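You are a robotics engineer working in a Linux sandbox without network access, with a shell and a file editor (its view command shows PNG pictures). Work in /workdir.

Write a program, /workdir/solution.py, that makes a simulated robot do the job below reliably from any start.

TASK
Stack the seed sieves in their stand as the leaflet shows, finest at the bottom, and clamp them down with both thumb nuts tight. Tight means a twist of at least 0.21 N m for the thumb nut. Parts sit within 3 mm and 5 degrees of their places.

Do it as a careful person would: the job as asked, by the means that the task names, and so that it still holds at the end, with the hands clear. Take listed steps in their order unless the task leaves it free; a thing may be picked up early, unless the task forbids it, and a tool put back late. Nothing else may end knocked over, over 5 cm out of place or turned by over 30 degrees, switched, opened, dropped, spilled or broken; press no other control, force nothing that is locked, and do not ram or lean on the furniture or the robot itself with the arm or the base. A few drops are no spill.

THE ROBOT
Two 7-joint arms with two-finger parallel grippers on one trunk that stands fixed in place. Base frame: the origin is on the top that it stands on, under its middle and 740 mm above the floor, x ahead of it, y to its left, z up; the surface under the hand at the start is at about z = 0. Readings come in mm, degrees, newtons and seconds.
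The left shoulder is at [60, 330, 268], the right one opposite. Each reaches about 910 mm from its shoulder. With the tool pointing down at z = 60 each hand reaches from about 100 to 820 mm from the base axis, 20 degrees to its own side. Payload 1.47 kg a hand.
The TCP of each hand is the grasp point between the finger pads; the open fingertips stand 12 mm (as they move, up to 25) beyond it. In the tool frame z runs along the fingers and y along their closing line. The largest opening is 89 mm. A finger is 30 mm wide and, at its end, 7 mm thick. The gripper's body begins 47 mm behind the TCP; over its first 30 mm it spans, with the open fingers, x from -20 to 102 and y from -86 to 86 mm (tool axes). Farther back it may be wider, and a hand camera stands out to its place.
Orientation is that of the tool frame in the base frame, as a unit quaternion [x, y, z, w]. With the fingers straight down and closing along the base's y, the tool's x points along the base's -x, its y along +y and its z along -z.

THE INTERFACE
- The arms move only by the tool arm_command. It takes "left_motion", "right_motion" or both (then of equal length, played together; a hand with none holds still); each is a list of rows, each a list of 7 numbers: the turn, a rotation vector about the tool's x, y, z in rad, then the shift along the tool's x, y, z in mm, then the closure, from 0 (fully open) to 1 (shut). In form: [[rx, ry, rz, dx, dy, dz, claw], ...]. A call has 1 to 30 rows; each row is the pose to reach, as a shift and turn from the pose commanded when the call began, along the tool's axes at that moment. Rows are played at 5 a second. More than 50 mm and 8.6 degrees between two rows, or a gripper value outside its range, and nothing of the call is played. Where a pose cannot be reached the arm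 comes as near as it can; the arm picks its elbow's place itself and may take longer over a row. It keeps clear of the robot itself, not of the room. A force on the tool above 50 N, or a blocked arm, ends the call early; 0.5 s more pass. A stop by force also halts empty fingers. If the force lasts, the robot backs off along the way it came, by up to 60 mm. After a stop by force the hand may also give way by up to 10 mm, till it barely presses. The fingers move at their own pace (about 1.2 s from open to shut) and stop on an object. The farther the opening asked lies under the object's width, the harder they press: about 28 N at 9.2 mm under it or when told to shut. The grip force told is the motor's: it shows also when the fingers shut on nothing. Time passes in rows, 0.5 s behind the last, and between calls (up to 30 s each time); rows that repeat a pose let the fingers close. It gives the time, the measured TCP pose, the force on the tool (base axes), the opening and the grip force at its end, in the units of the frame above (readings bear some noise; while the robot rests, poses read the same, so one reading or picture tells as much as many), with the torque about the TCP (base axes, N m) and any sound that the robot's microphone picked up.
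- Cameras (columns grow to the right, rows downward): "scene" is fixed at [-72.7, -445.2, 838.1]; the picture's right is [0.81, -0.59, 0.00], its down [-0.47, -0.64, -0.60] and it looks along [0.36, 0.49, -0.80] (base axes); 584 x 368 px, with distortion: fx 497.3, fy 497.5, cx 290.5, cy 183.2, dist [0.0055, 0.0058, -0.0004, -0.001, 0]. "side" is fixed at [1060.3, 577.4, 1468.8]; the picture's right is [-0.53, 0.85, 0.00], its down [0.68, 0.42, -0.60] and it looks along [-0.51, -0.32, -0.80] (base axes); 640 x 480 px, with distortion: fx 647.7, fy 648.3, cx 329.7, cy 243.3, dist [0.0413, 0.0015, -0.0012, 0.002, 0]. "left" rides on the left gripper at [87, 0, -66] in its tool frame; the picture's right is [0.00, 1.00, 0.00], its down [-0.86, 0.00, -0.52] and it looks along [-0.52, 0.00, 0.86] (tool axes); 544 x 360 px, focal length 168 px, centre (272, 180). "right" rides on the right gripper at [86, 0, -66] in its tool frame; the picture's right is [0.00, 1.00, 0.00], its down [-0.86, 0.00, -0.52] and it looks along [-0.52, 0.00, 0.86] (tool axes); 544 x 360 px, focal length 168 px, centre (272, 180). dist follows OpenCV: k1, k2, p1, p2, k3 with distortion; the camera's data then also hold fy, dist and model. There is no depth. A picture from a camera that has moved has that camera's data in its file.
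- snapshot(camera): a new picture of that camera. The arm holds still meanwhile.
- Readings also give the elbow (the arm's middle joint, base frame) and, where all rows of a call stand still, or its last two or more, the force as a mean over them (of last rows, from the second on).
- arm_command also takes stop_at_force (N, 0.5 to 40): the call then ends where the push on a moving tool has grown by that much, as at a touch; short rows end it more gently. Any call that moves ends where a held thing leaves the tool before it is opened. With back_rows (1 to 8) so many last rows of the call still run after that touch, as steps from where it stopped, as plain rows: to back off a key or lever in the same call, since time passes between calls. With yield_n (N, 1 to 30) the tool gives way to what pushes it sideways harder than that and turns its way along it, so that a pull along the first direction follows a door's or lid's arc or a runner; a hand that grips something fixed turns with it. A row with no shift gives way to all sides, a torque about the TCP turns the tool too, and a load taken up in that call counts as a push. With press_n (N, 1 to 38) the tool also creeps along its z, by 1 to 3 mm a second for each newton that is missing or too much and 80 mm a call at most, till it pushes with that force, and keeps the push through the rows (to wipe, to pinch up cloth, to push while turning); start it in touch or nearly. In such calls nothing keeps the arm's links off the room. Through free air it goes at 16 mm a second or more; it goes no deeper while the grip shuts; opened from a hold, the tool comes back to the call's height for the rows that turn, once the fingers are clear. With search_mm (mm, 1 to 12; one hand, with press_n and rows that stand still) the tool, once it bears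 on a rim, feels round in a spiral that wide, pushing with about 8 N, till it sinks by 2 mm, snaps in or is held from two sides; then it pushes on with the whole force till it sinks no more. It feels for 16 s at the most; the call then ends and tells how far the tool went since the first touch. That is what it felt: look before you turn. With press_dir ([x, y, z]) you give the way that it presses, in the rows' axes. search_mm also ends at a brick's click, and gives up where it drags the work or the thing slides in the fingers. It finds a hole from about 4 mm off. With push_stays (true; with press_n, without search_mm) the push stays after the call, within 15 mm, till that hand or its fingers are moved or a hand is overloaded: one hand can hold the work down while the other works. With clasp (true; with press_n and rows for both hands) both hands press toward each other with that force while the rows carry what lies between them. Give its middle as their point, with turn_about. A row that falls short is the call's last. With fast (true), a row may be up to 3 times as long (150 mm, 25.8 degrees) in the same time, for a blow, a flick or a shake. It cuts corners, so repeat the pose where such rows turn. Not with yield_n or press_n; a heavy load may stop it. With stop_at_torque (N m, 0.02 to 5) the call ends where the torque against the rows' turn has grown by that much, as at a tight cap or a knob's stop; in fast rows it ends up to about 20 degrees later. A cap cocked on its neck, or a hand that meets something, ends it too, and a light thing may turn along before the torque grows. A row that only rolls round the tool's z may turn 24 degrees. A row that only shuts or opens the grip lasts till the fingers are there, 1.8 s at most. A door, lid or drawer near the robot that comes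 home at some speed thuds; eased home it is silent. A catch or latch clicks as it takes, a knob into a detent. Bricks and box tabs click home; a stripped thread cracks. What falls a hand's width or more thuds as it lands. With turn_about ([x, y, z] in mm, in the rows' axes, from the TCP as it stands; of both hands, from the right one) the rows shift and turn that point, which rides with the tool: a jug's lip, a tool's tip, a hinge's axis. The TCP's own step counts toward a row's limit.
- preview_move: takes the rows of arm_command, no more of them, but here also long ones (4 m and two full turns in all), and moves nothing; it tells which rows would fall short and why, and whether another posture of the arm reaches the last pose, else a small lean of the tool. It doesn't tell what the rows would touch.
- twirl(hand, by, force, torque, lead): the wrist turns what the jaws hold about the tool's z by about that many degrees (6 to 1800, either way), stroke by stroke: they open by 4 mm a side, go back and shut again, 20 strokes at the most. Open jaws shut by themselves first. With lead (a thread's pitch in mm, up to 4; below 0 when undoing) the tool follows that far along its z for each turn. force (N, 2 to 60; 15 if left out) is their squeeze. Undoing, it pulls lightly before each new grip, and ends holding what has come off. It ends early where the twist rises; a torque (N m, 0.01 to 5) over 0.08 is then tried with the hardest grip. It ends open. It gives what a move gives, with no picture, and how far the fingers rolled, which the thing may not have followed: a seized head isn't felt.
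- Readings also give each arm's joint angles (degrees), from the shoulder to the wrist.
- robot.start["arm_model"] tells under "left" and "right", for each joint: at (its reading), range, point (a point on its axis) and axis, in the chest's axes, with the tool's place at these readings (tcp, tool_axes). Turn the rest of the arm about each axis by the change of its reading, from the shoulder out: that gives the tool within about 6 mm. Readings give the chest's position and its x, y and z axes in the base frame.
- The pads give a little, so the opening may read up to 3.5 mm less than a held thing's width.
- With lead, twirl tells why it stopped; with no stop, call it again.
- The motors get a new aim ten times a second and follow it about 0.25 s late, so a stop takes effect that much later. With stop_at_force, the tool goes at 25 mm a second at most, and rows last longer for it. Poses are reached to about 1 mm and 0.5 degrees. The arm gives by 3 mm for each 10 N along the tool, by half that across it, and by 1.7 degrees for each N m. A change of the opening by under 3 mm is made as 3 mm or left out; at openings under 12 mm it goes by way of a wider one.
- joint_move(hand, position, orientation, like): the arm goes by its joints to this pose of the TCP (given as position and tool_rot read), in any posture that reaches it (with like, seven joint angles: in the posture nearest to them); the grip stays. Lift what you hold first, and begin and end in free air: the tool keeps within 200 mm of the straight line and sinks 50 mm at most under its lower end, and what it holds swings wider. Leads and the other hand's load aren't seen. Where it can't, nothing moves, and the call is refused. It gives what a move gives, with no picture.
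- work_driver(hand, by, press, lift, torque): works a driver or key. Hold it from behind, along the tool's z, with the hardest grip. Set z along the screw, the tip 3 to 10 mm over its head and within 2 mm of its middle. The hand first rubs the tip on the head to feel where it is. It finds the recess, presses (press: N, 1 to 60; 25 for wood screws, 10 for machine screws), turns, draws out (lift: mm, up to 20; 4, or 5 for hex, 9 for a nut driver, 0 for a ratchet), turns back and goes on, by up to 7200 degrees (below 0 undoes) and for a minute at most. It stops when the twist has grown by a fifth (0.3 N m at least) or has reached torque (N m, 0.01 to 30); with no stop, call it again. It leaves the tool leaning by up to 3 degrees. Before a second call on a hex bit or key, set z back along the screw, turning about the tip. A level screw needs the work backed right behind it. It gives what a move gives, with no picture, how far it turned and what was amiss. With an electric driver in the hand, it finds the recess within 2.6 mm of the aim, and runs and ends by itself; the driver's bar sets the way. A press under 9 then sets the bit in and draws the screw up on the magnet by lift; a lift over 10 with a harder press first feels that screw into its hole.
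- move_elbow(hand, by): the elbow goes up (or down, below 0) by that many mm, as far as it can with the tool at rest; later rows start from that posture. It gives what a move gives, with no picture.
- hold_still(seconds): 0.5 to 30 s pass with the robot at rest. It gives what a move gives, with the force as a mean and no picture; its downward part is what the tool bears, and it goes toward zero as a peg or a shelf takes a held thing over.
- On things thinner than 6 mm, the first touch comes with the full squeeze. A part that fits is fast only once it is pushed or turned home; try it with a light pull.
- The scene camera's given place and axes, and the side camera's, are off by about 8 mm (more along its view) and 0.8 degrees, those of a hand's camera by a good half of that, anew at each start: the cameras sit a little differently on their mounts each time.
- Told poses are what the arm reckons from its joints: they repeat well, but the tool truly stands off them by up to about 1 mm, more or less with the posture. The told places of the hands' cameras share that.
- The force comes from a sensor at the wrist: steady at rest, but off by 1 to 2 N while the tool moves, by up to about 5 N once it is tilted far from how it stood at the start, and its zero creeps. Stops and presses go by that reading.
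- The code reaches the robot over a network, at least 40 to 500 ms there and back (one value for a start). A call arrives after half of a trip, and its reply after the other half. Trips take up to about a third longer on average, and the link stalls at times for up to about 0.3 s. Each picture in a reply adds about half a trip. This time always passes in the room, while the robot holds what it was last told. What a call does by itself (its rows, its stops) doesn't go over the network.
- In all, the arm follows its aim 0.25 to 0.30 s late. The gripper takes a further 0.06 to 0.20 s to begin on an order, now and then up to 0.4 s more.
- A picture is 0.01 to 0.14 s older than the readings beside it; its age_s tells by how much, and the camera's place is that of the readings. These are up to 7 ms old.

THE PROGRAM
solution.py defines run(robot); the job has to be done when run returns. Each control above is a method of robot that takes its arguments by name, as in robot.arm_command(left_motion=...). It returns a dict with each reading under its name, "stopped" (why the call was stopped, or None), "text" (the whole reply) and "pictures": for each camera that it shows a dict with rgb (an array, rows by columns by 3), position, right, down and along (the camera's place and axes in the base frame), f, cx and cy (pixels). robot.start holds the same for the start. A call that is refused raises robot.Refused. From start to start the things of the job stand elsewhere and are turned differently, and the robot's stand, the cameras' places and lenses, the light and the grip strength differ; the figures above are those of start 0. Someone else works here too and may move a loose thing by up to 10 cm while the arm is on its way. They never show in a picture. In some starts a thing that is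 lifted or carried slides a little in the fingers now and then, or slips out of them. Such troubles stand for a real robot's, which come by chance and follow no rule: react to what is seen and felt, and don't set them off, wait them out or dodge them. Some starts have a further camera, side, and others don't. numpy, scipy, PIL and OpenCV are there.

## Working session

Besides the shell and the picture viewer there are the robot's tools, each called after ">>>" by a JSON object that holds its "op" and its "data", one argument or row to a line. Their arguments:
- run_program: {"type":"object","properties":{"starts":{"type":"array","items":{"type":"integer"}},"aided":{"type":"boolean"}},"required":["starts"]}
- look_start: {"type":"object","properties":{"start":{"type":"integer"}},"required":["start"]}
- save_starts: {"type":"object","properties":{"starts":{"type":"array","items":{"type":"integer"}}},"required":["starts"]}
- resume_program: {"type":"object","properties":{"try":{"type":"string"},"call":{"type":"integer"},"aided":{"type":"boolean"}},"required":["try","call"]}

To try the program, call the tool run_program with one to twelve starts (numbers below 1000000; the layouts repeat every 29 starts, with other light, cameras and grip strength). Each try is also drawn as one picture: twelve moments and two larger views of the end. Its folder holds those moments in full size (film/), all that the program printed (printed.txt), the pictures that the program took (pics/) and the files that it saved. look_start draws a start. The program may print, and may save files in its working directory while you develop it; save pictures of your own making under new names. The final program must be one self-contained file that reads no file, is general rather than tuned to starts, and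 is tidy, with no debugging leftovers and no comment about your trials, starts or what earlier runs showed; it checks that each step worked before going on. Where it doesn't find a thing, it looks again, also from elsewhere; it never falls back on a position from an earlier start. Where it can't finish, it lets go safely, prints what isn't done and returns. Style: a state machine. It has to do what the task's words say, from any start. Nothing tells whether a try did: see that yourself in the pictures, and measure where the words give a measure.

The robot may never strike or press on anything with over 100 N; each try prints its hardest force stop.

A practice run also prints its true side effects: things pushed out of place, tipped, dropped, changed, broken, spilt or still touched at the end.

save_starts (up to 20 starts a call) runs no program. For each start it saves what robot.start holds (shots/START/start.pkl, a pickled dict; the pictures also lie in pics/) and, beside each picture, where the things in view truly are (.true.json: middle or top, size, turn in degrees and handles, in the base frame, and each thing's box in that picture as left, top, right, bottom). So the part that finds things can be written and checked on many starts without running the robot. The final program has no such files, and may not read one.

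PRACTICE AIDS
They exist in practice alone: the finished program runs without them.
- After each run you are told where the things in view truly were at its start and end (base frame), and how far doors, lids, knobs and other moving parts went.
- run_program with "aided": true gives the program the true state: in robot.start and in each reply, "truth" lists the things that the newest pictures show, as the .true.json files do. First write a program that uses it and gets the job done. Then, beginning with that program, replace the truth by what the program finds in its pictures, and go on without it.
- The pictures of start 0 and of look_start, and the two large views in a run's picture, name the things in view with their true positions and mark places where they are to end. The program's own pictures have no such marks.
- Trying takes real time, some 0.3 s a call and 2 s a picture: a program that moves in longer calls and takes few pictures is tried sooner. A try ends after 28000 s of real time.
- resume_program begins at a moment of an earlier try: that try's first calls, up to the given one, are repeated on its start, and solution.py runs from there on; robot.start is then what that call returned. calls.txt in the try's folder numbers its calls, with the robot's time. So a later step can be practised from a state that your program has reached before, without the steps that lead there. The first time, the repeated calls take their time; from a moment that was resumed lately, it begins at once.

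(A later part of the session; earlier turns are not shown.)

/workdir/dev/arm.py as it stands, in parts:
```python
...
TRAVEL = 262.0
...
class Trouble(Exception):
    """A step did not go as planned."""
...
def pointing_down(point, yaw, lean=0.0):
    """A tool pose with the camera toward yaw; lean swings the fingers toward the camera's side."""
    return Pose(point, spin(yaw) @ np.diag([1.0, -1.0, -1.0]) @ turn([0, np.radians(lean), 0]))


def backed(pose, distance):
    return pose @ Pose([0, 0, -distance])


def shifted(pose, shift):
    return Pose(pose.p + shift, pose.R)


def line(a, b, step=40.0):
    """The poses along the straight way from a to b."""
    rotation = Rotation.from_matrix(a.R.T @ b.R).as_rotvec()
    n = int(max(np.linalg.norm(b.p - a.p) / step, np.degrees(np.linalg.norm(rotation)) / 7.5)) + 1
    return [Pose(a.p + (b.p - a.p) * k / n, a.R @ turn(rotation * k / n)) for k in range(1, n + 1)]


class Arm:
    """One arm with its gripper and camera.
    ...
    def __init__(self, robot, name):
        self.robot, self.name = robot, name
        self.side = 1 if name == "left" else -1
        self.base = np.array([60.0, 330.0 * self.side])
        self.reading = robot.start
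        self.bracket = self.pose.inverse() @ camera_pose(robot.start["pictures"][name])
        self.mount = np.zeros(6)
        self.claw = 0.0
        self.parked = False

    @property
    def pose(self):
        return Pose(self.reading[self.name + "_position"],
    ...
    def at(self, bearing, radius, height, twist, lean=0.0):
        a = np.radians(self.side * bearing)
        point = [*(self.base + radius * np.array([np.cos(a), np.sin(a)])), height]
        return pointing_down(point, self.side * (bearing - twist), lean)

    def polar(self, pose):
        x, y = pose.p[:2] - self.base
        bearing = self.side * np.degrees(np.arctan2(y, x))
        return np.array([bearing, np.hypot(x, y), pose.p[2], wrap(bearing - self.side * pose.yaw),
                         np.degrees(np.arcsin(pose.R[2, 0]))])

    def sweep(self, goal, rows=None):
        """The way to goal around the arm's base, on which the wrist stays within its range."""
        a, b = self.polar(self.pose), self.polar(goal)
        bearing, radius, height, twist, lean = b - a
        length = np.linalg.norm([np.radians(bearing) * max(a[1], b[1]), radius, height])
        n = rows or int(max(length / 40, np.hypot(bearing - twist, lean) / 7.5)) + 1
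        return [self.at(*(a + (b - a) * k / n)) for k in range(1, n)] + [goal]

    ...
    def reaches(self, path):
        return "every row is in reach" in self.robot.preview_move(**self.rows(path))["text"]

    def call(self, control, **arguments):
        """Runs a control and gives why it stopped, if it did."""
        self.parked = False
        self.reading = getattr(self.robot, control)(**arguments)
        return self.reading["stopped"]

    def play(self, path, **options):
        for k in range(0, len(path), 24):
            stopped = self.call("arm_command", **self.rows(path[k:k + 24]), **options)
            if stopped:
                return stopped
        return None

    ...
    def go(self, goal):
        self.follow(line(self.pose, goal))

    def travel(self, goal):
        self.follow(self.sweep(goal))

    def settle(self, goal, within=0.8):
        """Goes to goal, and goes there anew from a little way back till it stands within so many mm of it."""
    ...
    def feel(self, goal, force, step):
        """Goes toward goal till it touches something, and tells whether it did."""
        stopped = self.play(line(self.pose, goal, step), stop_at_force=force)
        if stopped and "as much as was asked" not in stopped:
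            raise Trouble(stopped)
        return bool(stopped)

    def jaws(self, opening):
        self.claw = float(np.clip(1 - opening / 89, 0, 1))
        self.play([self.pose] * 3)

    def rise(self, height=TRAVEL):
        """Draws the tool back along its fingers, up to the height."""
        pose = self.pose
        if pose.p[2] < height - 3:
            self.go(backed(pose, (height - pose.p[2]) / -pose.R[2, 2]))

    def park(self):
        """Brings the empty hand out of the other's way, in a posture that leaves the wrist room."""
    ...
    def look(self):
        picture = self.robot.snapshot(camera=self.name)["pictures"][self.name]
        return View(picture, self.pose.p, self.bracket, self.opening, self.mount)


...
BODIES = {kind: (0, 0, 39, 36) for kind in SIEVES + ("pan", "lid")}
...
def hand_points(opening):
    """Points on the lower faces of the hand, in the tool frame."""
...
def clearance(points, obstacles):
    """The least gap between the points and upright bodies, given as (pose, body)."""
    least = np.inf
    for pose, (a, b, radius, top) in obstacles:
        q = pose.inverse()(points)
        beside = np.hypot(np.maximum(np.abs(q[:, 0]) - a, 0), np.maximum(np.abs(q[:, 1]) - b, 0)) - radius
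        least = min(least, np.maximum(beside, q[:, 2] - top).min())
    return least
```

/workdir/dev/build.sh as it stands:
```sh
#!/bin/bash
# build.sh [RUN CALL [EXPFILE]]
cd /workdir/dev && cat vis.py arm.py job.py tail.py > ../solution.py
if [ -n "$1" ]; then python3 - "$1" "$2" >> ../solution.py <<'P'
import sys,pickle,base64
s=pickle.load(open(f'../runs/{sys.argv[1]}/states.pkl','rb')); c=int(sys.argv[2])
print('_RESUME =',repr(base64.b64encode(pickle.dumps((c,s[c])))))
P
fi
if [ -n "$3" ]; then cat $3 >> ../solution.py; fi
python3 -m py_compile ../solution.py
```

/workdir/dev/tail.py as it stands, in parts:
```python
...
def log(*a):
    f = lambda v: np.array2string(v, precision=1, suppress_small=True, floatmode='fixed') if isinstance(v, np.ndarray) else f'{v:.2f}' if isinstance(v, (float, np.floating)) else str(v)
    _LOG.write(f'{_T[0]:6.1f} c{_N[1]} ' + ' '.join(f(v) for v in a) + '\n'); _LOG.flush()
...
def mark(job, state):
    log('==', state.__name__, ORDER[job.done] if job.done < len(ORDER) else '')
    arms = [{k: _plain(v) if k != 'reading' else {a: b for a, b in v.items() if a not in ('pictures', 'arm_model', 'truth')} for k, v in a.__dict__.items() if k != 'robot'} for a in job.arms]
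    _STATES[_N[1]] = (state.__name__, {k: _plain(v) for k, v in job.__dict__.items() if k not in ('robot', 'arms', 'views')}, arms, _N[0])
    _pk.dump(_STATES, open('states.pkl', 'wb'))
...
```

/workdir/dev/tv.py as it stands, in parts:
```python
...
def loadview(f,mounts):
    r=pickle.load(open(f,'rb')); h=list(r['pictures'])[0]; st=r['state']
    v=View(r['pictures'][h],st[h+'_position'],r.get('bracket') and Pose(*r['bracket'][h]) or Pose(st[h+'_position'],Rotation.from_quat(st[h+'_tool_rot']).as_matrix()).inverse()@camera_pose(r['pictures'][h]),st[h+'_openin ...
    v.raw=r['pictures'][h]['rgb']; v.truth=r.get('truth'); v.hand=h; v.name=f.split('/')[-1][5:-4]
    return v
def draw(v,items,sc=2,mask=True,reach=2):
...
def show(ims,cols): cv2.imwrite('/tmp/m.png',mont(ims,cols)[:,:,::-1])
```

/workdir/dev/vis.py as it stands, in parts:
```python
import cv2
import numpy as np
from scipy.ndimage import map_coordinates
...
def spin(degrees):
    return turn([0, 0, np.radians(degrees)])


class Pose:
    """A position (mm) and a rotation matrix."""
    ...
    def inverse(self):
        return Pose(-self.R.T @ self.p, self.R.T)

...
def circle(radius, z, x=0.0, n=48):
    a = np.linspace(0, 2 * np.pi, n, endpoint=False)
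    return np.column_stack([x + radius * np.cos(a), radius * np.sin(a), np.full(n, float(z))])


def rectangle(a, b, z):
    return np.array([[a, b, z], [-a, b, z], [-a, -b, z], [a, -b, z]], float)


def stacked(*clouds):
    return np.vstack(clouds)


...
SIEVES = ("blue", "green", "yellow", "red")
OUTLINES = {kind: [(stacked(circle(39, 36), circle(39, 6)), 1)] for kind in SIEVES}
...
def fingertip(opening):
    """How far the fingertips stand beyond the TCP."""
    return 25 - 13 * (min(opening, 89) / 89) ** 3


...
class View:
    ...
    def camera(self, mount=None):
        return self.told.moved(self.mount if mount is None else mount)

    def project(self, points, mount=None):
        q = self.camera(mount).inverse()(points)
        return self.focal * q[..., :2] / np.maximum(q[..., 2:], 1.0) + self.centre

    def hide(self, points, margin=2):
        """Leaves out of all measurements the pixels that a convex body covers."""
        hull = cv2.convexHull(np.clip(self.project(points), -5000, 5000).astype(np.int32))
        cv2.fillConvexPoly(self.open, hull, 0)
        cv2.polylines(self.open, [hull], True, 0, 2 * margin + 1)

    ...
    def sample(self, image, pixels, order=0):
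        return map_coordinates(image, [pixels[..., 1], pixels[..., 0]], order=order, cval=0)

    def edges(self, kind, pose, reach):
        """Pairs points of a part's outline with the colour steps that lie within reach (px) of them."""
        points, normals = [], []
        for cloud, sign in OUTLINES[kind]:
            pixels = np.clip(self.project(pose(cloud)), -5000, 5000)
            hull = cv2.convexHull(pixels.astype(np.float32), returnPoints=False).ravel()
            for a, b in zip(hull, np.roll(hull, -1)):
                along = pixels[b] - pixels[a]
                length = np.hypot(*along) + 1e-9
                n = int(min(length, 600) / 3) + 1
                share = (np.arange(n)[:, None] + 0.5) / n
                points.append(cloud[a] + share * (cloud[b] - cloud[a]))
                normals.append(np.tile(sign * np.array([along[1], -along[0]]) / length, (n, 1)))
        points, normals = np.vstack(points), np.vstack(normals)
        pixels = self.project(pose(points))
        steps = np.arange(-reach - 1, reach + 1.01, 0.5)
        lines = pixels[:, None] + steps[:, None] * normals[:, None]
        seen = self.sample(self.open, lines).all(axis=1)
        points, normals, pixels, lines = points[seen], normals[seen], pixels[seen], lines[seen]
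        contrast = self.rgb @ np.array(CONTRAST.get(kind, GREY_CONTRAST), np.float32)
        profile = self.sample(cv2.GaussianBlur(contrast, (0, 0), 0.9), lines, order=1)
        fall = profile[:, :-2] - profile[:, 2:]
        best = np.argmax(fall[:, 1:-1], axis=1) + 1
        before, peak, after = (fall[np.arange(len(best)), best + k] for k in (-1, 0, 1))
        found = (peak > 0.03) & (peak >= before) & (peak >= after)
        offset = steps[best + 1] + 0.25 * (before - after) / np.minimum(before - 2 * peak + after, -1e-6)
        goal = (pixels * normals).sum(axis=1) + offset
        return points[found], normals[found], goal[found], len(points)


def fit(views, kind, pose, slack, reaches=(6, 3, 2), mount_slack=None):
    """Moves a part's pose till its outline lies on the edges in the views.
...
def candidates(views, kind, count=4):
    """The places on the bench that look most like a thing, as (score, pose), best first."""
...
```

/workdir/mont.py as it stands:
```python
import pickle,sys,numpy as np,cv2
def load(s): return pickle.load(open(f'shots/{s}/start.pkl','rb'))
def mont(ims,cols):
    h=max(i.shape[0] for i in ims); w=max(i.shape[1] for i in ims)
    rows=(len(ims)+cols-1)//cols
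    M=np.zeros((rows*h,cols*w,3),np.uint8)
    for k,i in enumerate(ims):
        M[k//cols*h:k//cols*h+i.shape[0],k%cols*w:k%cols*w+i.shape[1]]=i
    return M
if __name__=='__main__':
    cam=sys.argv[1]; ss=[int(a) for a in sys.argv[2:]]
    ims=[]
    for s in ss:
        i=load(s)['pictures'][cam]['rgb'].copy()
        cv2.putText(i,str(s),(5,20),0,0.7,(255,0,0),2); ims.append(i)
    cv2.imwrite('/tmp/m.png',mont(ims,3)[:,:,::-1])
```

```bash
cd /workdir/dev; cp job.py job_v1.py; cat > job.py <<'E'


# ---------------------------------------------------------------- the job

ORDER = ("pan", "blue", "green", "yellow", "red", "lid", "bar", "nut", "nut")
# Height of each part's foot in the finished stack, and of the nut's once it has slipped over the rod's end.
SEAT = dict(pan=16, blue=46, green=76, yellow=106, red=136, lid=166, bar=176, nut=190)
NUT_ENTRY = 197.2
ROD_SPAN, ROD_TOP, PITCH = 57.0, 200.0, 1.25
TIGHT = 0.33
# Width between the pads, opening on the way there, TCP over the part's foot, pads' middle over it.
GRIPS = {kind: (78, 89, 28, 24) for kind in SIEVES + ("pan",)}
GRIPS.update(lid=(18, 44, 37, 24), bar=(32, 54, 27, 9), nut=(31, 54, 30, 14))
LEAST_SCORE = dict(pan=0.8, lid=0.72, bar=0.8, nut=0.82, stand=0.8, leaflet=0.75)
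STATIONS = [[(0, 340, 350, 140), (-40, 220, 350, 130)],
            [(-45, 400, 350, 60), (-15, 480, 380, 0), (35, 400, 350, 0)],
            [(70, 260, 330, 130), (-80, 260, 350, -130), (-50, 560, 380, 0)]]
MOST_TROUBLES = 25


def apart(a, b):
    return float(np.linalg.norm(a.p[:2] - b.p[:2]))


def on_bench(kind):
    """The slack of a thing that stands on the bench."""
    return [20, 20, 0, 0, 0, 10 if kind in ("bar", "stand", "leaflet") else 0]


def above(pose):
    return backed(pose, (TRAVEL - pose.p[2]) / -pose.R[2, 2])


class Part:
    def __init__(self, kind, pose):
        self.kind, self.pose = kind, pose


class Job:
    """The state machine: each state is a method that gives the next state."""

    def __init__(self, robot):
        self.robot = robot
        self.arms = [Arm(robot, "left"), Arm(robot, "right")]
        self.arm = self.arms[0]
        self.stand = self.leaflet = None
        self.loose = []
        self.done = 0
        self.rods = [1, -1]
        self.part = self.grasp = self.grip = None
        self.troubles = self.passes = self.firm = 0

    def run(self, state=None):
        state = state or self.start
        while state:
            mark(self, state)  # DEBUG
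            try:
                state = state()
            except (Trouble, self.robot.Refused) as trouble:
                print(f"{state.__name__} ({self.kind}): {trouble}")
                log("  TROUBLE", trouble)  # DEBUG
                self.troubles += 1
                state = self.recover if self.troubles <= MOST_TROUBLES else self.give_up

    # ------------------------------------------------------------ what is known of the bench

    @property
    def kind(self):
        return ORDER[min(self.done, len(ORDER) - 1)]

    def place(self, height):
        """Where the part that is next belongs, with its foot at the height."""
        return self.stand @ Pose([self.rods[0] * ROD_SPAN if self.kind == "nut" else 0, 0, height])

    def stack_top(self):
        return min(SEAT[self.kind] + 6, SEAT["bar"]) if self.done else SEAT["pan"]

    def obstacles(self, but=None):
        things = [(part.pose, BODIES[part.kind]) for part in self.loose if part is not but]
        things += [(self.stand @ Pose([side * ROD_SPAN, 0, 0]), (0, 0, 5, ROD_TOP)) for side in (1, -1)]
        things += [(self.stand, (85, 60, 0, 16)), (self.stand, (0, 0, 40, self.stack_top()))]
        if self.kind == "nut":
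            things.append((self.stand, (73, 17, 0, ROD_TOP + 23)))
        if self.leaflet:
            for k in range(10):
                depth = (193 - 16.5 * k) / 2
                things.append((self.leaflet @ Pose([193 - depth, 0, 0]), (depth, 210, 0, 26.5 * (k + 1))))
        return things

    def find(self, views, kind, avoid=()):
        """The best place in the views that shows such a thing, away from the poses to avoid."""
        for score, pose in candidates(views, kind):
            if score < LEAST_SCORE.get(kind, 0.58):
                break
            if all(apart(pose, other) > 30 for other in avoid):
                nearest = sorted(views, key=lambda view: apart(view.camera(), pose) / view.camera().p[2])
                nearest = [view for view in nearest if view.sees(pose.p)][:4]
                pose, agreed = fit(nearest, kind, pose, on_bench(kind), (8, 5, 3, 2)) if nearest else (pose, 0)
                log("  found", kind, pose.p, pose.yaw, score, agreed)  # DEBUG
                if agreed > 0.35:
                    return pose
        return None

    def find_missing(self, views):
        """Adds to the loose parts those that the views show, and tells whether all are known now."""
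        wanted = ORDER[self.done:]
        for kind in sorted(wanted, key=lambda name: name == "pan"):
            if sum(part.kind == kind for part in self.loose) < wanted.count(kind):
                pose = self.find(views, kind, [part.pose for part in self.loose] + [self.stand])
                if pose:
                    self.loose.append(Part(kind, pose))
        return len(self.loose) == len(wanted)

    def watch_neighbours(self, view):
        """Follows the things near the hand that have been moved, and tells whether there were any."""
        moved = False
        for part in self.loose:
            if part is not self.part and apart(part.pose, view.tool) < 260 and view.sees(part.pose.p):
                pose, agreed = fit([view], part.kind, part.pose, on_bench(part.kind))
                if agreed < 0.4:
                    pose = self.find([view], part.kind, [other.pose for other in self.loose if other is not part])
                if pose and 10 < apart(pose, part.pose) < 130:
                    log("  MOVED", part.kind, part.pose.p, pose.p)  # DEBUG
                    part.pose, moved = pose, True
        return moved

    def see_stand(self, view):
        """Measures the stand anew from a view in which its plate lies askew."""
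        view.hide(self.stand(stacked(circle(41, 16), circle(41, self.stack_top() + 4))))
        if self.kind == "nut":
            view.hide(self.stand(stacked(rectangle(73, 17, SEAT["bar"]), rectangle(73, 17, ROD_TOP + 20))))
        if self.grip:
            view.hide((view.tool @ self.grip)(stacked(OUTLINES[self.kind][0][0], circle(BODIES[self.kind][2], 0))))
        pose, agreed = fit([view], "stand", self.stand, [5, 5, 0, 0, 0, 2], (6, 3, 2, 2))
        log("  stand", pose.p, pose.yaw, agreed)  # DEBUG
        if agreed < 0.7:
            raise Trouble("the stand is not where it was")
        self.stand = pose

    def use(self, arm):
        for other in self.arms:
            if other is not arm:
                other.park()
        self.arm = arm

    def askew(self, point):
        """A tool pose at the point, so turned that the hand passes between the rods and the wrist has room."""
        poses = [pointing_down(point, self.stand.yaw + off) for off in (32, -32, 148, -148)]
        best = -75 * self.arm.side if self.kind == "nut" else 30
        return min(poses, key=lambda pose: abs(self.arm.polar(pose)[3] - best))

    def look_round(self, stations):
        views = []
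        for arm in sorted(self.arms, key=lambda arm: arm is not self.arm):
            self.use(arm)
            for station in stations:
                arm.travel(arm.at(*station))
                views.append(arm.look())
        return views

    # ------------------------------------------------------------ states: looking

    def start(self):
        for arm in self.arms:
            arm.rise(350)
        for arm in self.arms:
            arm.park()
        return self.survey

    def survey(self):
        """Finds the stand, the leaflet and all parts that are still loose, from more places if need be."""
        views = []
        for stations in STATIONS:
            views += self.look_round(stations)
            stand = self.find(views, "stand")
            if stand:
                self.stand, self.loose = stand, []
                for arm in sorted(self.arms, key=lambda arm: arm is not self.arm):
                    if not arm.calibrated:
                        views += self.calibrate(arm)
                self.leaflet = self.find(views, "leaflet") or self.leaflet
                if self.find_missing(views):
                    return self.choose
        if stand and any(part.kind == self.kind for part in self.loose):
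            return self.choose
        print(f"not found: {self.kind if stand else 'stand'}")
        return self.give_up

    def calibrate(self, arm):
        """Finds how a camera truly sits on its hand, from views of the stand's plate all round."""
        self.use(arm)
        views = []
        bearing, radius = arm.polar(self.stand)[:2]
        for twist in (130, 45, -40, -125):
            arm.travel(arm.at(bearing, radius, 280, twist))
            views.append(arm.look())
        slack = [5, 5, 5, 0.5, 0.5, 0.5]
        self.stand, agreed = fit(views, "stand", self.stand, on_bench("stand"), (10, 6, 3, 2), slack)
        if agreed > 0.7:
            arm.travel(self.askew(self.place(TRAVEL).p))
            arm.settle(self.askew(self.place(TRAVEL).p), 1.5)
            arm.go(self.askew(self.place(105).p))
            low = arm.look()
            arm.rise()
            self.stand, agreed = fit(views + [low], "stand", self.stand, on_bench("stand"), (4, 2, 2), slack)
        log("  mount", arm.mount, self.stand.p, self.stand.yaw, agreed)  # DEBUG
        if agreed < 0.7:
            arm.mount[:] = 0
            raise Trouble("the views of the stand disagree")
        arm.calibrated = True
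        return views

    # ------------------------------------------------------------ states: fetching a part

    def grasps(self, part):
        """The grasps that keep the hand clear, best first, as (arm, tool pose)."""
        width, opening, height, middle = GRIPS[part.kind]
        hand, obstacles = hand_points(opening), self.obstacles(but=part)
        yaws = part.pose.yaw + (np.array([0, 180]) if part.kind == "bar" else np.arange(0, 360, 6))
        alongs = (0, -20, 20, -40, 40) if part.kind == "bar" else (0,)
        floor = part.pose.p[2] + min(height - fingertip(width), 12)
        for leans in ([0], [-15, 15], [-22, 22], [-30, 30]):
            options = []
            for yaw, lean, along in product(yaws, leans, alongs):
                pose = backed(pointing_down(part.pose([along, 0, middle]), yaw, lean), height - middle)
                lowest = pose([[x, 0, fingertip(width)] for x in (-15, 15)])[:, 2].min()
                pose = shifted(pose, [0, 0, max(0, floor - lowest)])
                way = (0, 40, 80, 130, 190) if lean else (0,)
                gap = clearance(stacked(*[backed(pose, distance)(hand) for distance in way]), obstacles)
                for arm in self.arms:
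                    _, radius, _, twist, _ = arm.polar(pose)
                    if gap > 3 and abs(twist) < 140 and (90 if lean else 170) < radius < 700:
                        cost = 4 * max(0, 20 - gap) + 0.1 * abs(twist - 30) + 0.15 * radius + 2 * abs(along)
                        options.append((cost, arm, pose))
            for _, arm, pose in sorted(options, key=lambda option: option[0])[:24]:
                yield arm, pose

    def choose(self):
        for arm in self.arms:
            arm.park()
        if self.done == len(ORDER):
            return self.tighten
        parts = [part for part in self.loose if part.kind == self.kind]
        if not parts:
            return self.survey
        for self.part in parts:
            for arm, pose in self.grasps(self.part):
                if arm.reaches(arm.sweep(above(pose), 8) + line(above(pose), backed(pose, -3), 60)):
                    self.arm, self.grasp = arm, pose
                    log("  grasp", self.kind, arm.name, arm.polar(pose))  # DEBUG
                    return self.approach
        print(f"no room to grasp: {self.kind}")
        return self.give_up

    def follow_part(self, views):
        """Adds a view, corrects the part's place and the grasp by it, and tells whether the part has stayed."""
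        part = self.part
        views.append(self.arm.look())
        pose, agreed = fit(views[-1:], part.kind, part.pose, on_bench(part.kind))
        log("  seen", pose.p, pose.yaw, agreed)  # DEBUG
        if agreed < 0.4 or apart(pose, part.pose) > (3.5 if len(views) > 1 else 10):
            return False
        pose = fit(views, part.kind, pose, on_bench(part.kind), (2, 2))[0]
        self.grasp, part.pose = pose @ part.pose.inverse() @ self.grasp, pose
        return True

    def approach(self):
        arm, views = self.arm, []
        arm.claw = 1 - GRIPS[self.kind][1] / 89
        arm.travel(above(self.grasp))
        if not self.follow_part(views):
            return self.look_again
        if self.watch_neighbours(views[0]):
            return self.choose
        arm.go(backed(self.grasp, 60))
        if not self.follow_part(views):
            return self.look_again
        arm.settle(backed(self.grasp, 45), 0.6 if self.kind == "nut" else 1.0)
        if arm.feel(self.grasp, 6, 5) or not self.follow_part(views):
            return self.look_again
        return self.take

    def look_again(self):
        """The part is not where it was: looks for it from above."""
        self.arm.rise()
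        self.loose.remove(self.part)
        view = self.arm.look()
        self.watch_neighbours(view)
        self.find_missing([view])
        self.troubles += 1
        return self.choose if self.troubles <= MOST_TROUBLES else self.give_up

    def take(self):
        arm, part = self.arm, self.part
        arm.jaws(0)
        if abs(arm.opening - GRIPS[part.kind][0]) > 4:
            raise Trouble(f"the fingers shut to {arm.opening:.0f} mm")
        view = arm.look()
        upright = Pose(part.pose.p, spin(view.tool.yaw + 180 * round((part.pose.yaw - view.tool.yaw) / 180)
                                         if part.kind == "bar" else view.tool.yaw))
        self.grip = view.tool.inverse() @ upright
        self.grip.p[1] = 0
        log("  grip", self.grip.p, arm.opening)  # DEBUG
        self.loose.remove(part)
        arm.rise()
        self.see_held(arm.look())
        return self.move_aside if self.grasp.tilt > 1 else self.carry

    def see_held(self, view):
        """Measures how the part sits in the fingers, and tells whether that will do for setting it in place."""
        kind = self.kind
        slack = dict(bar=[8, 1, 8, 0, 4, 1], nut=[5, 1, 0, 0, 0, 0]).get(kind, [8, 1, 8, 0, 4, 0])
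        pose, agreed = fit([view], kind, view.tool @ self.grip, slack, (8, 5, 3, 2))
        seen = view.tool.inverse() @ pose
        slide = np.linalg.norm(seen.p - self.grip.p)
        log("  held", seen.p - self.grip.p, seen.tilt, agreed, self.arm.opening)  # DEBUG
        if agreed < 0.5 or abs(self.arm.opening - GRIPS[kind][0]) > 4:
            return False
        if kind == "nut" and slide > 1.5:
            return False
        if kind in ("bar", "nut") or slide > 2.2:
            self.grip = seen
        return seen.tilt < 4 and seen.p[2] < GRIPS[kind][2] + 8

    def move_aside(self):
        """Sets the held part down on a clear spot, to take it anew."""
        arm, part, obstacles = self.arm, self.part, self.obstacles()
        _, _, _, twist, lean = arm.polar(arm.pose)
        spots = [arm.at(bearing, radius, self.grasp.p[2] - part.pose.p[2], twist, lean)
                 for bearing in range(-60, 21, 8) for radius in range(250, 451, 25)]
        spots = [spot for spot in spots if abs(spot.p[1]) < 440 and spot.p[0] > 180]
        spot = max(spots, key=lambda spot: min(clearance(spot.p[None] * [1, 1, 0], obstacles), 130)
                   - 0.05 * apart(spot, arm.pose))
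        arm.travel(shifted(spot, [0, 0, TRAVEL - spot.p[2]]))
        arm.go(shifted(spot, [0, 0, 45]))
        arm.feel(shifted(spot, [0, 0, -6]), 4, 2)
        pose = arm.pose @ self.grip
        part.pose = Pose([*pose.p[:2], 0], spin(pose.yaw))
        self.loose.append(part)
        self.let_go()
        arm.go(shifted(arm.pose, [0, 0, TRAVEL - arm.pose.p[2]]))
        return self.choose

    def let_go(self):
        self.arm.jaws(GRIPS[self.kind][1])
        self.grip = None
        self.arm.go(backed(self.arm.pose, 45))

    # ------------------------------------------------------------ states: stacking

    def holding(self, height, square=True):
        """The tool pose that holds the part over its place, with its foot at the height."""
        place = self.place(height)
        if self.kind == "bar" and square:
            poses = [place @ Pose([0, 0, 0], spin(off)) @ self.grip.inverse() for off in (0, 180)]
            return min(poses, key=lambda pose: abs(self.arm.polar(pose)[3] - 30))
        tool = self.askew(place.p)
        return shifted(tool, -tool.R @ self.grip.p)

    def carry(self):
        arm = self.arm
        if self.done == ORDER.index("nut"):
            self.rods.sort(key=lambda side: np.linalg.norm(self.stand([side * ROD_SPAN, 0, 0])[:2] - arm.base))
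        arm.travel(self.holding(232, square=False))
        view = arm.look()
        if not self.see_held(view):
            raise Trouble("the part has shifted in the fingers")
        self.see_stand(view)
        arm.travel(self.holding(232))
        return self.seat

    def seat(self):
        """Lowers the part by feel. Where it lands on an edge, tries again a little way off, all round."""
        arm, kind = self.arm, self.kind
        narrow = kind in ("bar", "nut")
        edge = ROD_TOP + 1 if narrow else SEAT[kind] + 6
        home, leeway = (NUT_ENTRY, 1.5) if kind == "nut" else (SEAT[kind], 3.2)
        arm.go(self.holding(edge + 12))
        for offset in stacked(np.zeros((2, 3)), circle(1.2 if narrow else 2.5, 0, n=6)):
            if not self.see_held(arm.look()):
                raise Trouble("the part has shifted in the fingers")
            arm.settle(shifted(self.holding(edge + 4), offset), 0.45 if narrow else 0.7)
            touched = arm.feel(shifted(self.holding(home - 4), offset), 3, 1 if kind == "nut" else 2)
            foot = (arm.pose @ self.grip).p
            log("  seat", kind, touched, self.place(0).inverse()(foot), arm.reading[arm.name + "_ft_force"])  # DEBUG
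            if not touched:
                break
            if foot[2] < home + leeway and (kind != "nut" or self.thread_takes()):
                return self.run_down if kind == "nut" else self.check
            arm.go(backed(arm.pose, edge + 8 - foot[2]))
        raise Trouble("the part does not go into its place")

    def thread_takes(self):
        """Gives the held nut half a turn and tries it with a light pull."""
        arm, start = self.arm, self.arm.pose
        turns = [start.moved([0, 0, PITCH * angle / 360, 0, 0, angle]) for angle in range(0, 181, 15)]
        arm.play(turns[1:], stop_at_torque=0.15)
        home = arm.pose
        fast = arm.feel(backed(home, 4), 3, 1)
        log("  pull", fast, home.p - start.p, arm.pose.p - home.p)  # DEBUG
        if fast:
            arm.go(home)
        else:
            arm.go(backed(home, 8))
            arm.travel(self.holding(ROD_TOP + 6))
        return fast

    def check(self):
        """Lets go and looks whether the part sits in its place; if not, it is taken again."""
        kind = self.kind
        self.let_go()
        view = self.arm.look()
        place = self.place(SEAT[kind])
        pose, agreed = fit([view], kind, place, [4, 4, 3, 2, 2, 2 * (kind == "bar")], (6, 3, 2, 2))
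        off = (place.inverse() @ pose).p
        log("  check", off, pose.tilt, agreed)  # DEBUG
        if agreed < 0.5:
            raise Trouble("the part is not seen in its place")
        if np.hypot(*off[:2]) > 2.2 or off[2] > 3 or pose.tilt > 3.5:
            self.loose.append(Part(kind, pose))
            self.troubles += 1
        else:
            self.done += 1
        return self.choose if self.troubles <= MOST_TROUBLES else self.give_up

    # ------------------------------------------------------------ states: clamping

    def twirl(self, by, **options):
        """Turns the nut in the fingers and tells whether the twist stopped it."""
        stopped = self.arm.call("twirl", hand=self.arm.name, by=by, lead=PITCH, **options)
        if stopped and "twist" not in stopped:
            raise Trouble(stopped)
        return bool(stopped)

    def see_nut(self, view, height):
        """The height of the nut's foot on the rod."""
        pose, agreed = fit([view], "nut", self.place(height), [0.1, 0.1, 8, 0, 0, 0], (6, 3, 2))
        log("  nut", self.place(0).inverse()(pose.p), agreed)  # DEBUG
        if agreed < 0.5:
            raise Trouble("the nut is not seen on its rod")
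        return pose.p[2]

    def run_down(self):
        """Screws the nut down till just short of the bar, which would tip under one nut alone."""
        self.grip = None
        self.twirl(round((NUT_ENTRY - SEAT["nut"] - 0.6) / PITCH * 360) - 180)
        self.let_go()
        self.see_nut(self.arm.look(), SEAT["nut"] + 1)
        self.done += 1
        self.rods.reverse()
        return self.choose

    def tighten(self):
        """Tightens the nuts by turns, half a turn at a time, till neither gives any more."""
        if self.firm == 3:
            return self.finish
        self.passes += 1
        if self.passes > 24:
            return self.give_up
        arm = min(self.arms, key=lambda arm: np.linalg.norm(self.place(0).p[:2] - arm.base))
        self.use(arm)
        arm.claw = 1 - GRIPS["nut"][1] / 89
        arm.travel(self.askew(self.place(TRAVEL).p))
        view = arm.look()
        self.see_nut(view, SEAT["nut"])
        self.see_stand(view)
        grasp = self.askew(self.place(SEAT["nut"] + GRIPS["nut"][2]).p)
        arm.settle(backed(grasp, 25), 0.6)
        if arm.feel(grasp, 6, 4):
            raise Trouble("the fingers met something over the nut")
        self.firm = self.firm + 1 if self.twirl(180, torque=TIGHT) else 0
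        self.let_go()
        self.see_nut(arm.look(), SEAT["nut"])
        self.rods.reverse()
        return self.choose

    def finish(self):
        print("The sieves are stacked and both nuts are tight.")

    # ------------------------------------------------------------ states: when a step fails

    def recover(self):
        arm = self.arm
        if self.grip and arm.opening > 8:
            arm.rise()
            return self.move_aside
        self.grip = None
        if arm.pose.p[2] < TRAVEL - 3:
            arm.jaws(max(arm.opening, GRIPS[self.kind][1]))
        arm.park()
        return self.survey

    def give_up(self):
        left = ", ".join(ORDER[self.done:] + ("tightening the nuts",))
        print(f"Not done: {left}.")
        for arm in self.arms:
            arm.park()


def run(robot):
    Job(robot).run()
E
python3 - <<'E'
s=open('vis.py').read()
s=s.replace("import cv2\n","from itertools import product\n\nimport cv2\n",1)
s=s.replace('''    def edges(self, kind''','''    def sees(self, point):
        return bool(self.sample(self.open, self.project(point[None]))[0])

    def edges(self, kind''')
open('vis.py','w').write(s)
s=open('arm.py').read()
s=s.replace("        self.parked = False\n\n    @property\n    def pose","        self.parked = self.calibrated = False\n\n    @property\n    def pose")
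s=s.replace("np.maximum(beside, q[:, 2] - top)","np.maximum(beside, q[:, 2] - top)")
open('arm.py','w').write(s)
E
cat > exp1.py <<'E'
def _EXP(job):
    job.grip = job.arm.pose.inverse() @ Pose(job.arm.pose([0.4, 0.4, 30.4]), spin(job.arm.pose.yaw))
    for a in job.arms: a.calibrated = True
    job.run(job.carry)
E
./build.sh 017_start4 252 exp1.py
```

```text
(no output)
```

>>> {"op": "resume_program", "data": {
  "try": "017_start4",
  "call": 252,
  "aided": true
}}

```text
start 4: the program ran to its end; ended at 1029 s after 267 calls; force stops 0; side effects: none; picture: runs/020_start4/film.png
truly, at the start (base frame, mm): catch pan middle [481.0, -235.0, 18.0], turned 176.0 degrees; blue seed sieve middle [304.0, 309.0, 18.0], turned -78.0 degrees; green seed sieve middle [418.0, -73.0, 18.0], turned -104.0 degrees; yellow seed sieve middle [417.0, 251.0, 18.0], turned -90.0 degrees; red seed sieve middle [193.0, -100.0, 18.0], turned 89.0 degrees; sieve lid middle [481.0, 382.0, 18.0], turned -148.0 degrees; clamp bar middle [203.0, 119.0, 7.0], turned -178.0 degrees; thumb nut middle [394.0, -155.0, 12.0], turned 81.0 degrees; thumb nut middle [513.0, 288.0, 12.0], turned -75.0 degrees; sieve stand middle [370.0, 100.0, 100.0], turned -90.0 degrees; seed sieve leaflet middle [674.0, 207.0, 133.0], turned -83.0 degrees
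truly, at the end (base frame, mm): catch pan middle [370.0, 100.0, 34.0], turned -166.0 degrees; blue seed sieve middle [370.0, 100.0, 64.0], turned -109.0 degrees; green seed sieve middle [371.0, 100.0, 94.0], turned -116.0 degrees; yellow seed sieve middle [370.0, 100.0, 124.0], turned -98.0 degrees; red seed sieve middle [370.0, 100.0, 153.0], turned 58.0 degrees; sieve lid middle [370.0, 100.0, 183.0], turned -166.0 degrees; clamp bar middle [369.0, 101.0, 182.0], turned 90.0 degrees; thumb nut middle [370.0, 43.0, 201.0], turned -146.0 degrees; thumb nut middle [370.0, 157.0, 201.0], turned -54.0 degrees
tighten (nut): the nut is not seen on its rod
tighten (nut): the nut is not seen on its rod
The sieves are stacked and both nuts are tight.
END 9 1029
```

```bash
cd /workdir; cut -c1-150 runs/020_start4/log.txt | grep -v "snap [0-9]* $" | head -120
```

```text
   0.0 c252 == carry nut
 362.6 c254    snap 80 truth [369.0, 156.0, 243.0] y123.0 t0 
 362.6 c254   held [-0.1 -0.1  0.0] 0.00 1.00 31.90
 362.6 c254   stand [370.0  98.7   0.0] -90.00 1.00
 364.0 c255 == seat nut
 365.2 c257    snap 81 truth [370.0, 155.0, 225.0] y123.0 t0 
 365.2 c257   held [0.1 0.0 0.0] 0.00 0.88 31.90
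 375.1 c263   seat nut True [  0.1  -0.3 199.8] [0.5, -0.1, 0.7]
 376.2 c265    snap 82 truth [369.0, 156.0, 221.0] y123.0 t0 
 376.2 c265   held [ 0.1  0.0 -0.0] 0.00 0.94 31.90
 383.1 c269   seat nut True [  0.7  -0.2 199.6] [-0.1, -0.5, 0.8]
 384.3 c271    snap 83 truth [369.0, 154.0, 220.0] y123.0 t0 
 384.3 c271   held [ 0.0 -0.0 -0.0] 0.00 0.94 31.90
 391.1 c275   seat nut True [ -0.2   1.5 199.6] [0.0, -0.1, 0.7]
 392.4 c277    snap 84 truth [371.0, 156.0, 221.0] y123.0 t1 
 392.4 c277   held [-0.0  0.0  0.0] 0.00 1.00 31.90
 395.9 c279   seat nut True [ -0.5   0.7 199.1] [0.1, 0.6, 0.3]
 397.1 c281    snap 85 truth [370.0, 156.0, 221.0] y123.0 t0 
 397.1 c281   held [ 0.0 -0.0 -0.0] 0.00 1.00 31.90
 401.0 c283   seat nut True [ -1.5   0.3 197.2] [2.6, 1.4, 0.1]
 405.1 c285   pull True [ 0.0  0.2 -1.1] [0.0 0.0 0.0]
 406.3 c286 == run_down nut
 469.8 c287    ! twirl fingers rolled: 970.0 | strokes: 6
 472.5 c290    snap 86 truth [370.0, 157.0, 205.0] y55.0 t0 
 472.5 c290   nut [ -0.0   0.0 192.0] 0.61
 472.5 c290 == choose nut
 478.0 c293   grasp nut right [-27.8 376.2  30.0  32.2   0.0]
 478.0 c293 == approach nut
 481.6 c295    snap 87 truth [394.0, -155.0, 12.0] y81.0 t0 
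 481.6 c295   seen [ 393.8 -155.4    0.0] 0.00 1.00
 483.8 c297    snap 88 truth [394.0, -155.0, 12.0] y81.0 t0 
 483.8 c297   seen [ 393.6 -154.8    0.0] 0.00 0.89
 487.7 c300    snap 89 truth [394.0, -155.0, 12.0] y81.0 t0 
 487.7 c300   seen [ 393.5 -154.8    0.0] 0.00 0.64
 487.7 c300 == take nut
 489.7 c302    snap 90 truth [394.0, -155.0, 12.0] y80.0 t0 
 489.7 c302   grip [-0.0  0.0 29.6] 31.60
 492.0 c304    snap 91 truth [393.0, -155.0, 244.0] y80.0 t0 
 492.0 c304   held [-0.6 -0.2  0.0] 0.38 1.00 31.60
 492.0 c304 == carry nut
 494.9 c306    snap 92 truth [370.0, 42.0, 244.0] y142.0 t0 
 494.9 c306   held [ 0.1 -0.0 -0.0] 0.38 1.00 31.60
 494.9 c306   stand [369.1  99.6   0.0] -89.71 1.00
 496.3 c307 == seat nut
 497.5 c309    snap 93 truth [369.0, 42.0, 225.0] y143.0 t0 
 497.5 c309   held [ 0.1  0.0 -0.0] 0.38 0.93 31.60
 501.2 c311   seat nut True [ -0.2   0.4 196.8] [-0.9, -0.9, -0.5]
 505.4 c313   pull True [ 0.3 -0.9 -0.5] [0.0 0.0 0.0]
 506.6 c314 == run_down nut
 569.7 c315    ! twirl fingers rolled: 940.0 | strokes: 6
 572.4 c318    snap 94 truth [370.0, 43.0, 205.0] y99.0 t0 
 572.4 c318   nut [  0.0   0.0 192.8] 0.80
 572.4 c318 == choose 
 577.6 c320 == tighten 
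 580.6 c322   nut [  0.0   0.0 191.4] 0.66
 580.6 c322   stand [369.9  98.7   0.0] -89.96 0.98
 595.9 c327    ! twirl fingers rolled: 180.0 | strokes: 2
 598.9 c330   nut [ -0.0  -0.0 193.4] 0.55
 598.9 c330 == choose 
 603.1 c332 == tighten 
 606.9 c334   nut [ -0.0  -0.0 191.3] 0.91
 606.9 c334   stand [370.2  99.9   0.0] -89.95 1.00
 619.1 c337    ! twirl fingers rolled: 180.0 | strokes: 2
 621.8 c340   nut [ -0.0  -0.0 191.8] 0.64
 621.8 c340 == choose 
 626.0 c342 == tighten 
 628.9 c344   nut [  0.0   0.0 192.0] 0.73
 628.9 c344   stand [370.1  98.6   0.0] -90.01 0.98
 641.0 c347    ! twirl fingers rolled: 180.0 | strokes: 2
 643.8 c350   nut [ -0.0  -0.0 192.5] 0.39
 643.8 c350   TROUBLE the nut is not seen on its rod
 643.8 c350 == recover 
 648.0 c352 == survey 
 670.1 c364   found stand [370.1  98.9   0.0] -89.35 0.83 0.67
 670.1 c364   found leaflet [572.4 199.8   0.0] 4.77 0.91 0.42
 670.1 c364 == choose 
 675.9 c366 == tighten 
 678.9 c368   nut [  0.0   0.0 189.6] 0.79
 678.9 c368   stand [370.2  98.8   0.0] -89.89 0.98
 699.0 c376    ! twirl fingers rolled: 180.0 | strokes: 2
 702.0 c379   nut [ -0.0  -0.0 191.7] 0.50
 702.0 c379 == choose 
 706.3 c381 == tighten 
 710.3 c383   nut [ -0.0  -0.0 190.5] 0.79
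 710.3 c383   stand [370.1 100.2   0.0] -89.97 1.00
 722.5 c386    ! twirl fingers rolled: 180.0 | strokes: 2
 725.5 c389   nut [ -0.0  -0.0 191.1] 0.64
 725.5 c389 == choose 
 729.5 c391 == tighten 
 732.5 c393   nut [  0.0   0.0 191.2] 0.71
 732.5 c393   stand [370.3  98.8   0.0] -89.86 0.98
 749.3 c399    ! twirl fingers rolled: 180.0 | strokes: 2
 752.1 c402   nut [ -0.0  -0.0 190.9] 0.43
 752.1 c402   TROUBLE the nut is not seen on its rod
 752.1 c402 == recover 
 756.5 c404 == survey 
 778.6 c416   found stand [370.0  98.8   0.0] -89.31 0.83 0.66
 778.6 c416   found leaflet [572.5 199.5   0.0] 4.78 0.91 0.42
 778.6 c416 == choose 
 784.3 c418 == tighten 
 787.3 c420   nut [ -0.0   0.0 188.5] 0.68
 787.3 c420   stand [370.1  98.7   0.0] -89.83 1.00
 799.4 c423    ! twirl fingers rolled: 180.0 | strokes: 2
 802.2 c426   nut [ -0.0  -0.0 191.3] 0.61
 802.2 c426 == choose 
 806.5 c428 == tighten 
 810.5 c430   nut [ -0.0  -0.0 190.1] 0.79
 810.5 c430   stand [369.9 100.0   0.0] -89.90 1.00
 824.1 c434    ! twirl fingers rolled: 180.0 | strokes: 2
 826.9 c437   nut [ -0.0  -0.0 190.6] 0.66
 826.9 c437 == choose 
 831.0 c439 == tighten 
 834.0 c441   nut [ -0.0   0.0 189.7] 0.73
 834.0 c441   stand [369.8  98.6   0.0] -89.88 0.98
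 849.2 c446    ! twirl fingers rolled: 180.0 | strokes: 2
 852.0 c449   nut [ -0.0  -0.0 190.6] 0.64
 852.0 c449 == choose 
 856.2 c451 == tighten 
 860.0 c453   nut [ -0.0  -0.0 189.6] 0.84
 860.0 c453   stand [369.9  99.9   0.0] -90.10 1.00
```

```bash
cd /workdir; cut -c1-150 runs/020_start4/log.txt | grep -E "twirl|pull" | tail -9;  cat > /tmp/a.py <<'E'
import sys; sys.path.insert(0,'dev')
from tv import *
st=pickle.load(open('runs/020_start4/states.pkl','rb'))[255]
mounts={a['name']:a['mount'] for a in st[2]}
ims=[]; S=Pose([369.8,99.6,0],spin(-90))
for n,z in ((80,0),(81,0),(86,193),(95,193),(100,192),(101,192)):
    v=loadview(glob.glob(f'runs/020_start4/snap_{n:03d}*')[0],mounts)
    side=-1 if v.tool.p[1]>100 else 1; R=S@Pose([57*side,0,0]); K=6
    im=cv2.resize(v.raw,None,fx=K,fy=K,interpolation=cv2.INTER_CUBIC)
    if not z:
        for r,zz,c in ((3.3,200,(255,0,0)),(4.8,190,(0,255,0))):
            for p in v.project(R(circle(r,zz,n=12))): cv2.circle(im,tuple(((p+.5)*K-.5).round().astype(int)),1,c,-1)
    else:
        P,q=fit([v],'nut',R@Pose([0,0,z]),[.1,.1,8,0,0,0],(6,3,2)); print(n,P.p,q,[t['foot_top_z'] for t in v.truth if 'nut' in t['name']])
        im=cv2.erode(draw(v,[('nut',P)],K,False),np.ones((1,1)))
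    c=(v.project(R([0,0,200]))*K).astype(int); ims.append(im[c[1]-200:c[1]+200,c[0]-220:c[0]+220])
show(ims,3)
E
python3 /tmp/a.py
```

```text
 799.4 c423    ! twirl fingers rolled: 180.0 | strokes: 2
 824.1 c434    ! twirl fingers rolled: 180.0 | strokes: 2
 849.2 c446    ! twirl fingers rolled: 180.0 | strokes: 2
 872.5 c456    ! twirl fingers rolled: 180.0 | strokes: 2
 903.7 c466    ! twirl fingers rolled: 109.0 | strokes: 3 | stopped: the twist at the wrist rose to the torque asked for
 927.1 c477    ! twirl fingers rolled: 180.0 | strokes: 2
 953.0 c487    ! twirl fingers rolled: 1.0 | strokes: 2 | stopped: the twist at the wrist rose to the torque asked for
 987.8 c499    ! twirl fingers rolled: 65.0 | strokes: 2 | stopped: the twist at the wrist rose to the torque asked for
1022.6 c514    ! twirl fingers rolled: 1.0 | strokes: 2 | stopped: the twist at the wrist rose to the torque asked for
86 [369.81 156.65 192.42] 0.875 [[0.0, 23.0], [193.0, 216.0]]
95 [369.81 156.6  191.99] 0.8035714285714286 [[193.0, 216.0], [193.0, 216.0]]
100 [369.76 156.63 191.49] 0.7857142857142857 [[192.0, 215.0], [192.0, 215.0]]
101 [369.79 156.6  190.93] 0.5652173913043478 [[192.0, 215.0], [192.0, 215.0]]
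```

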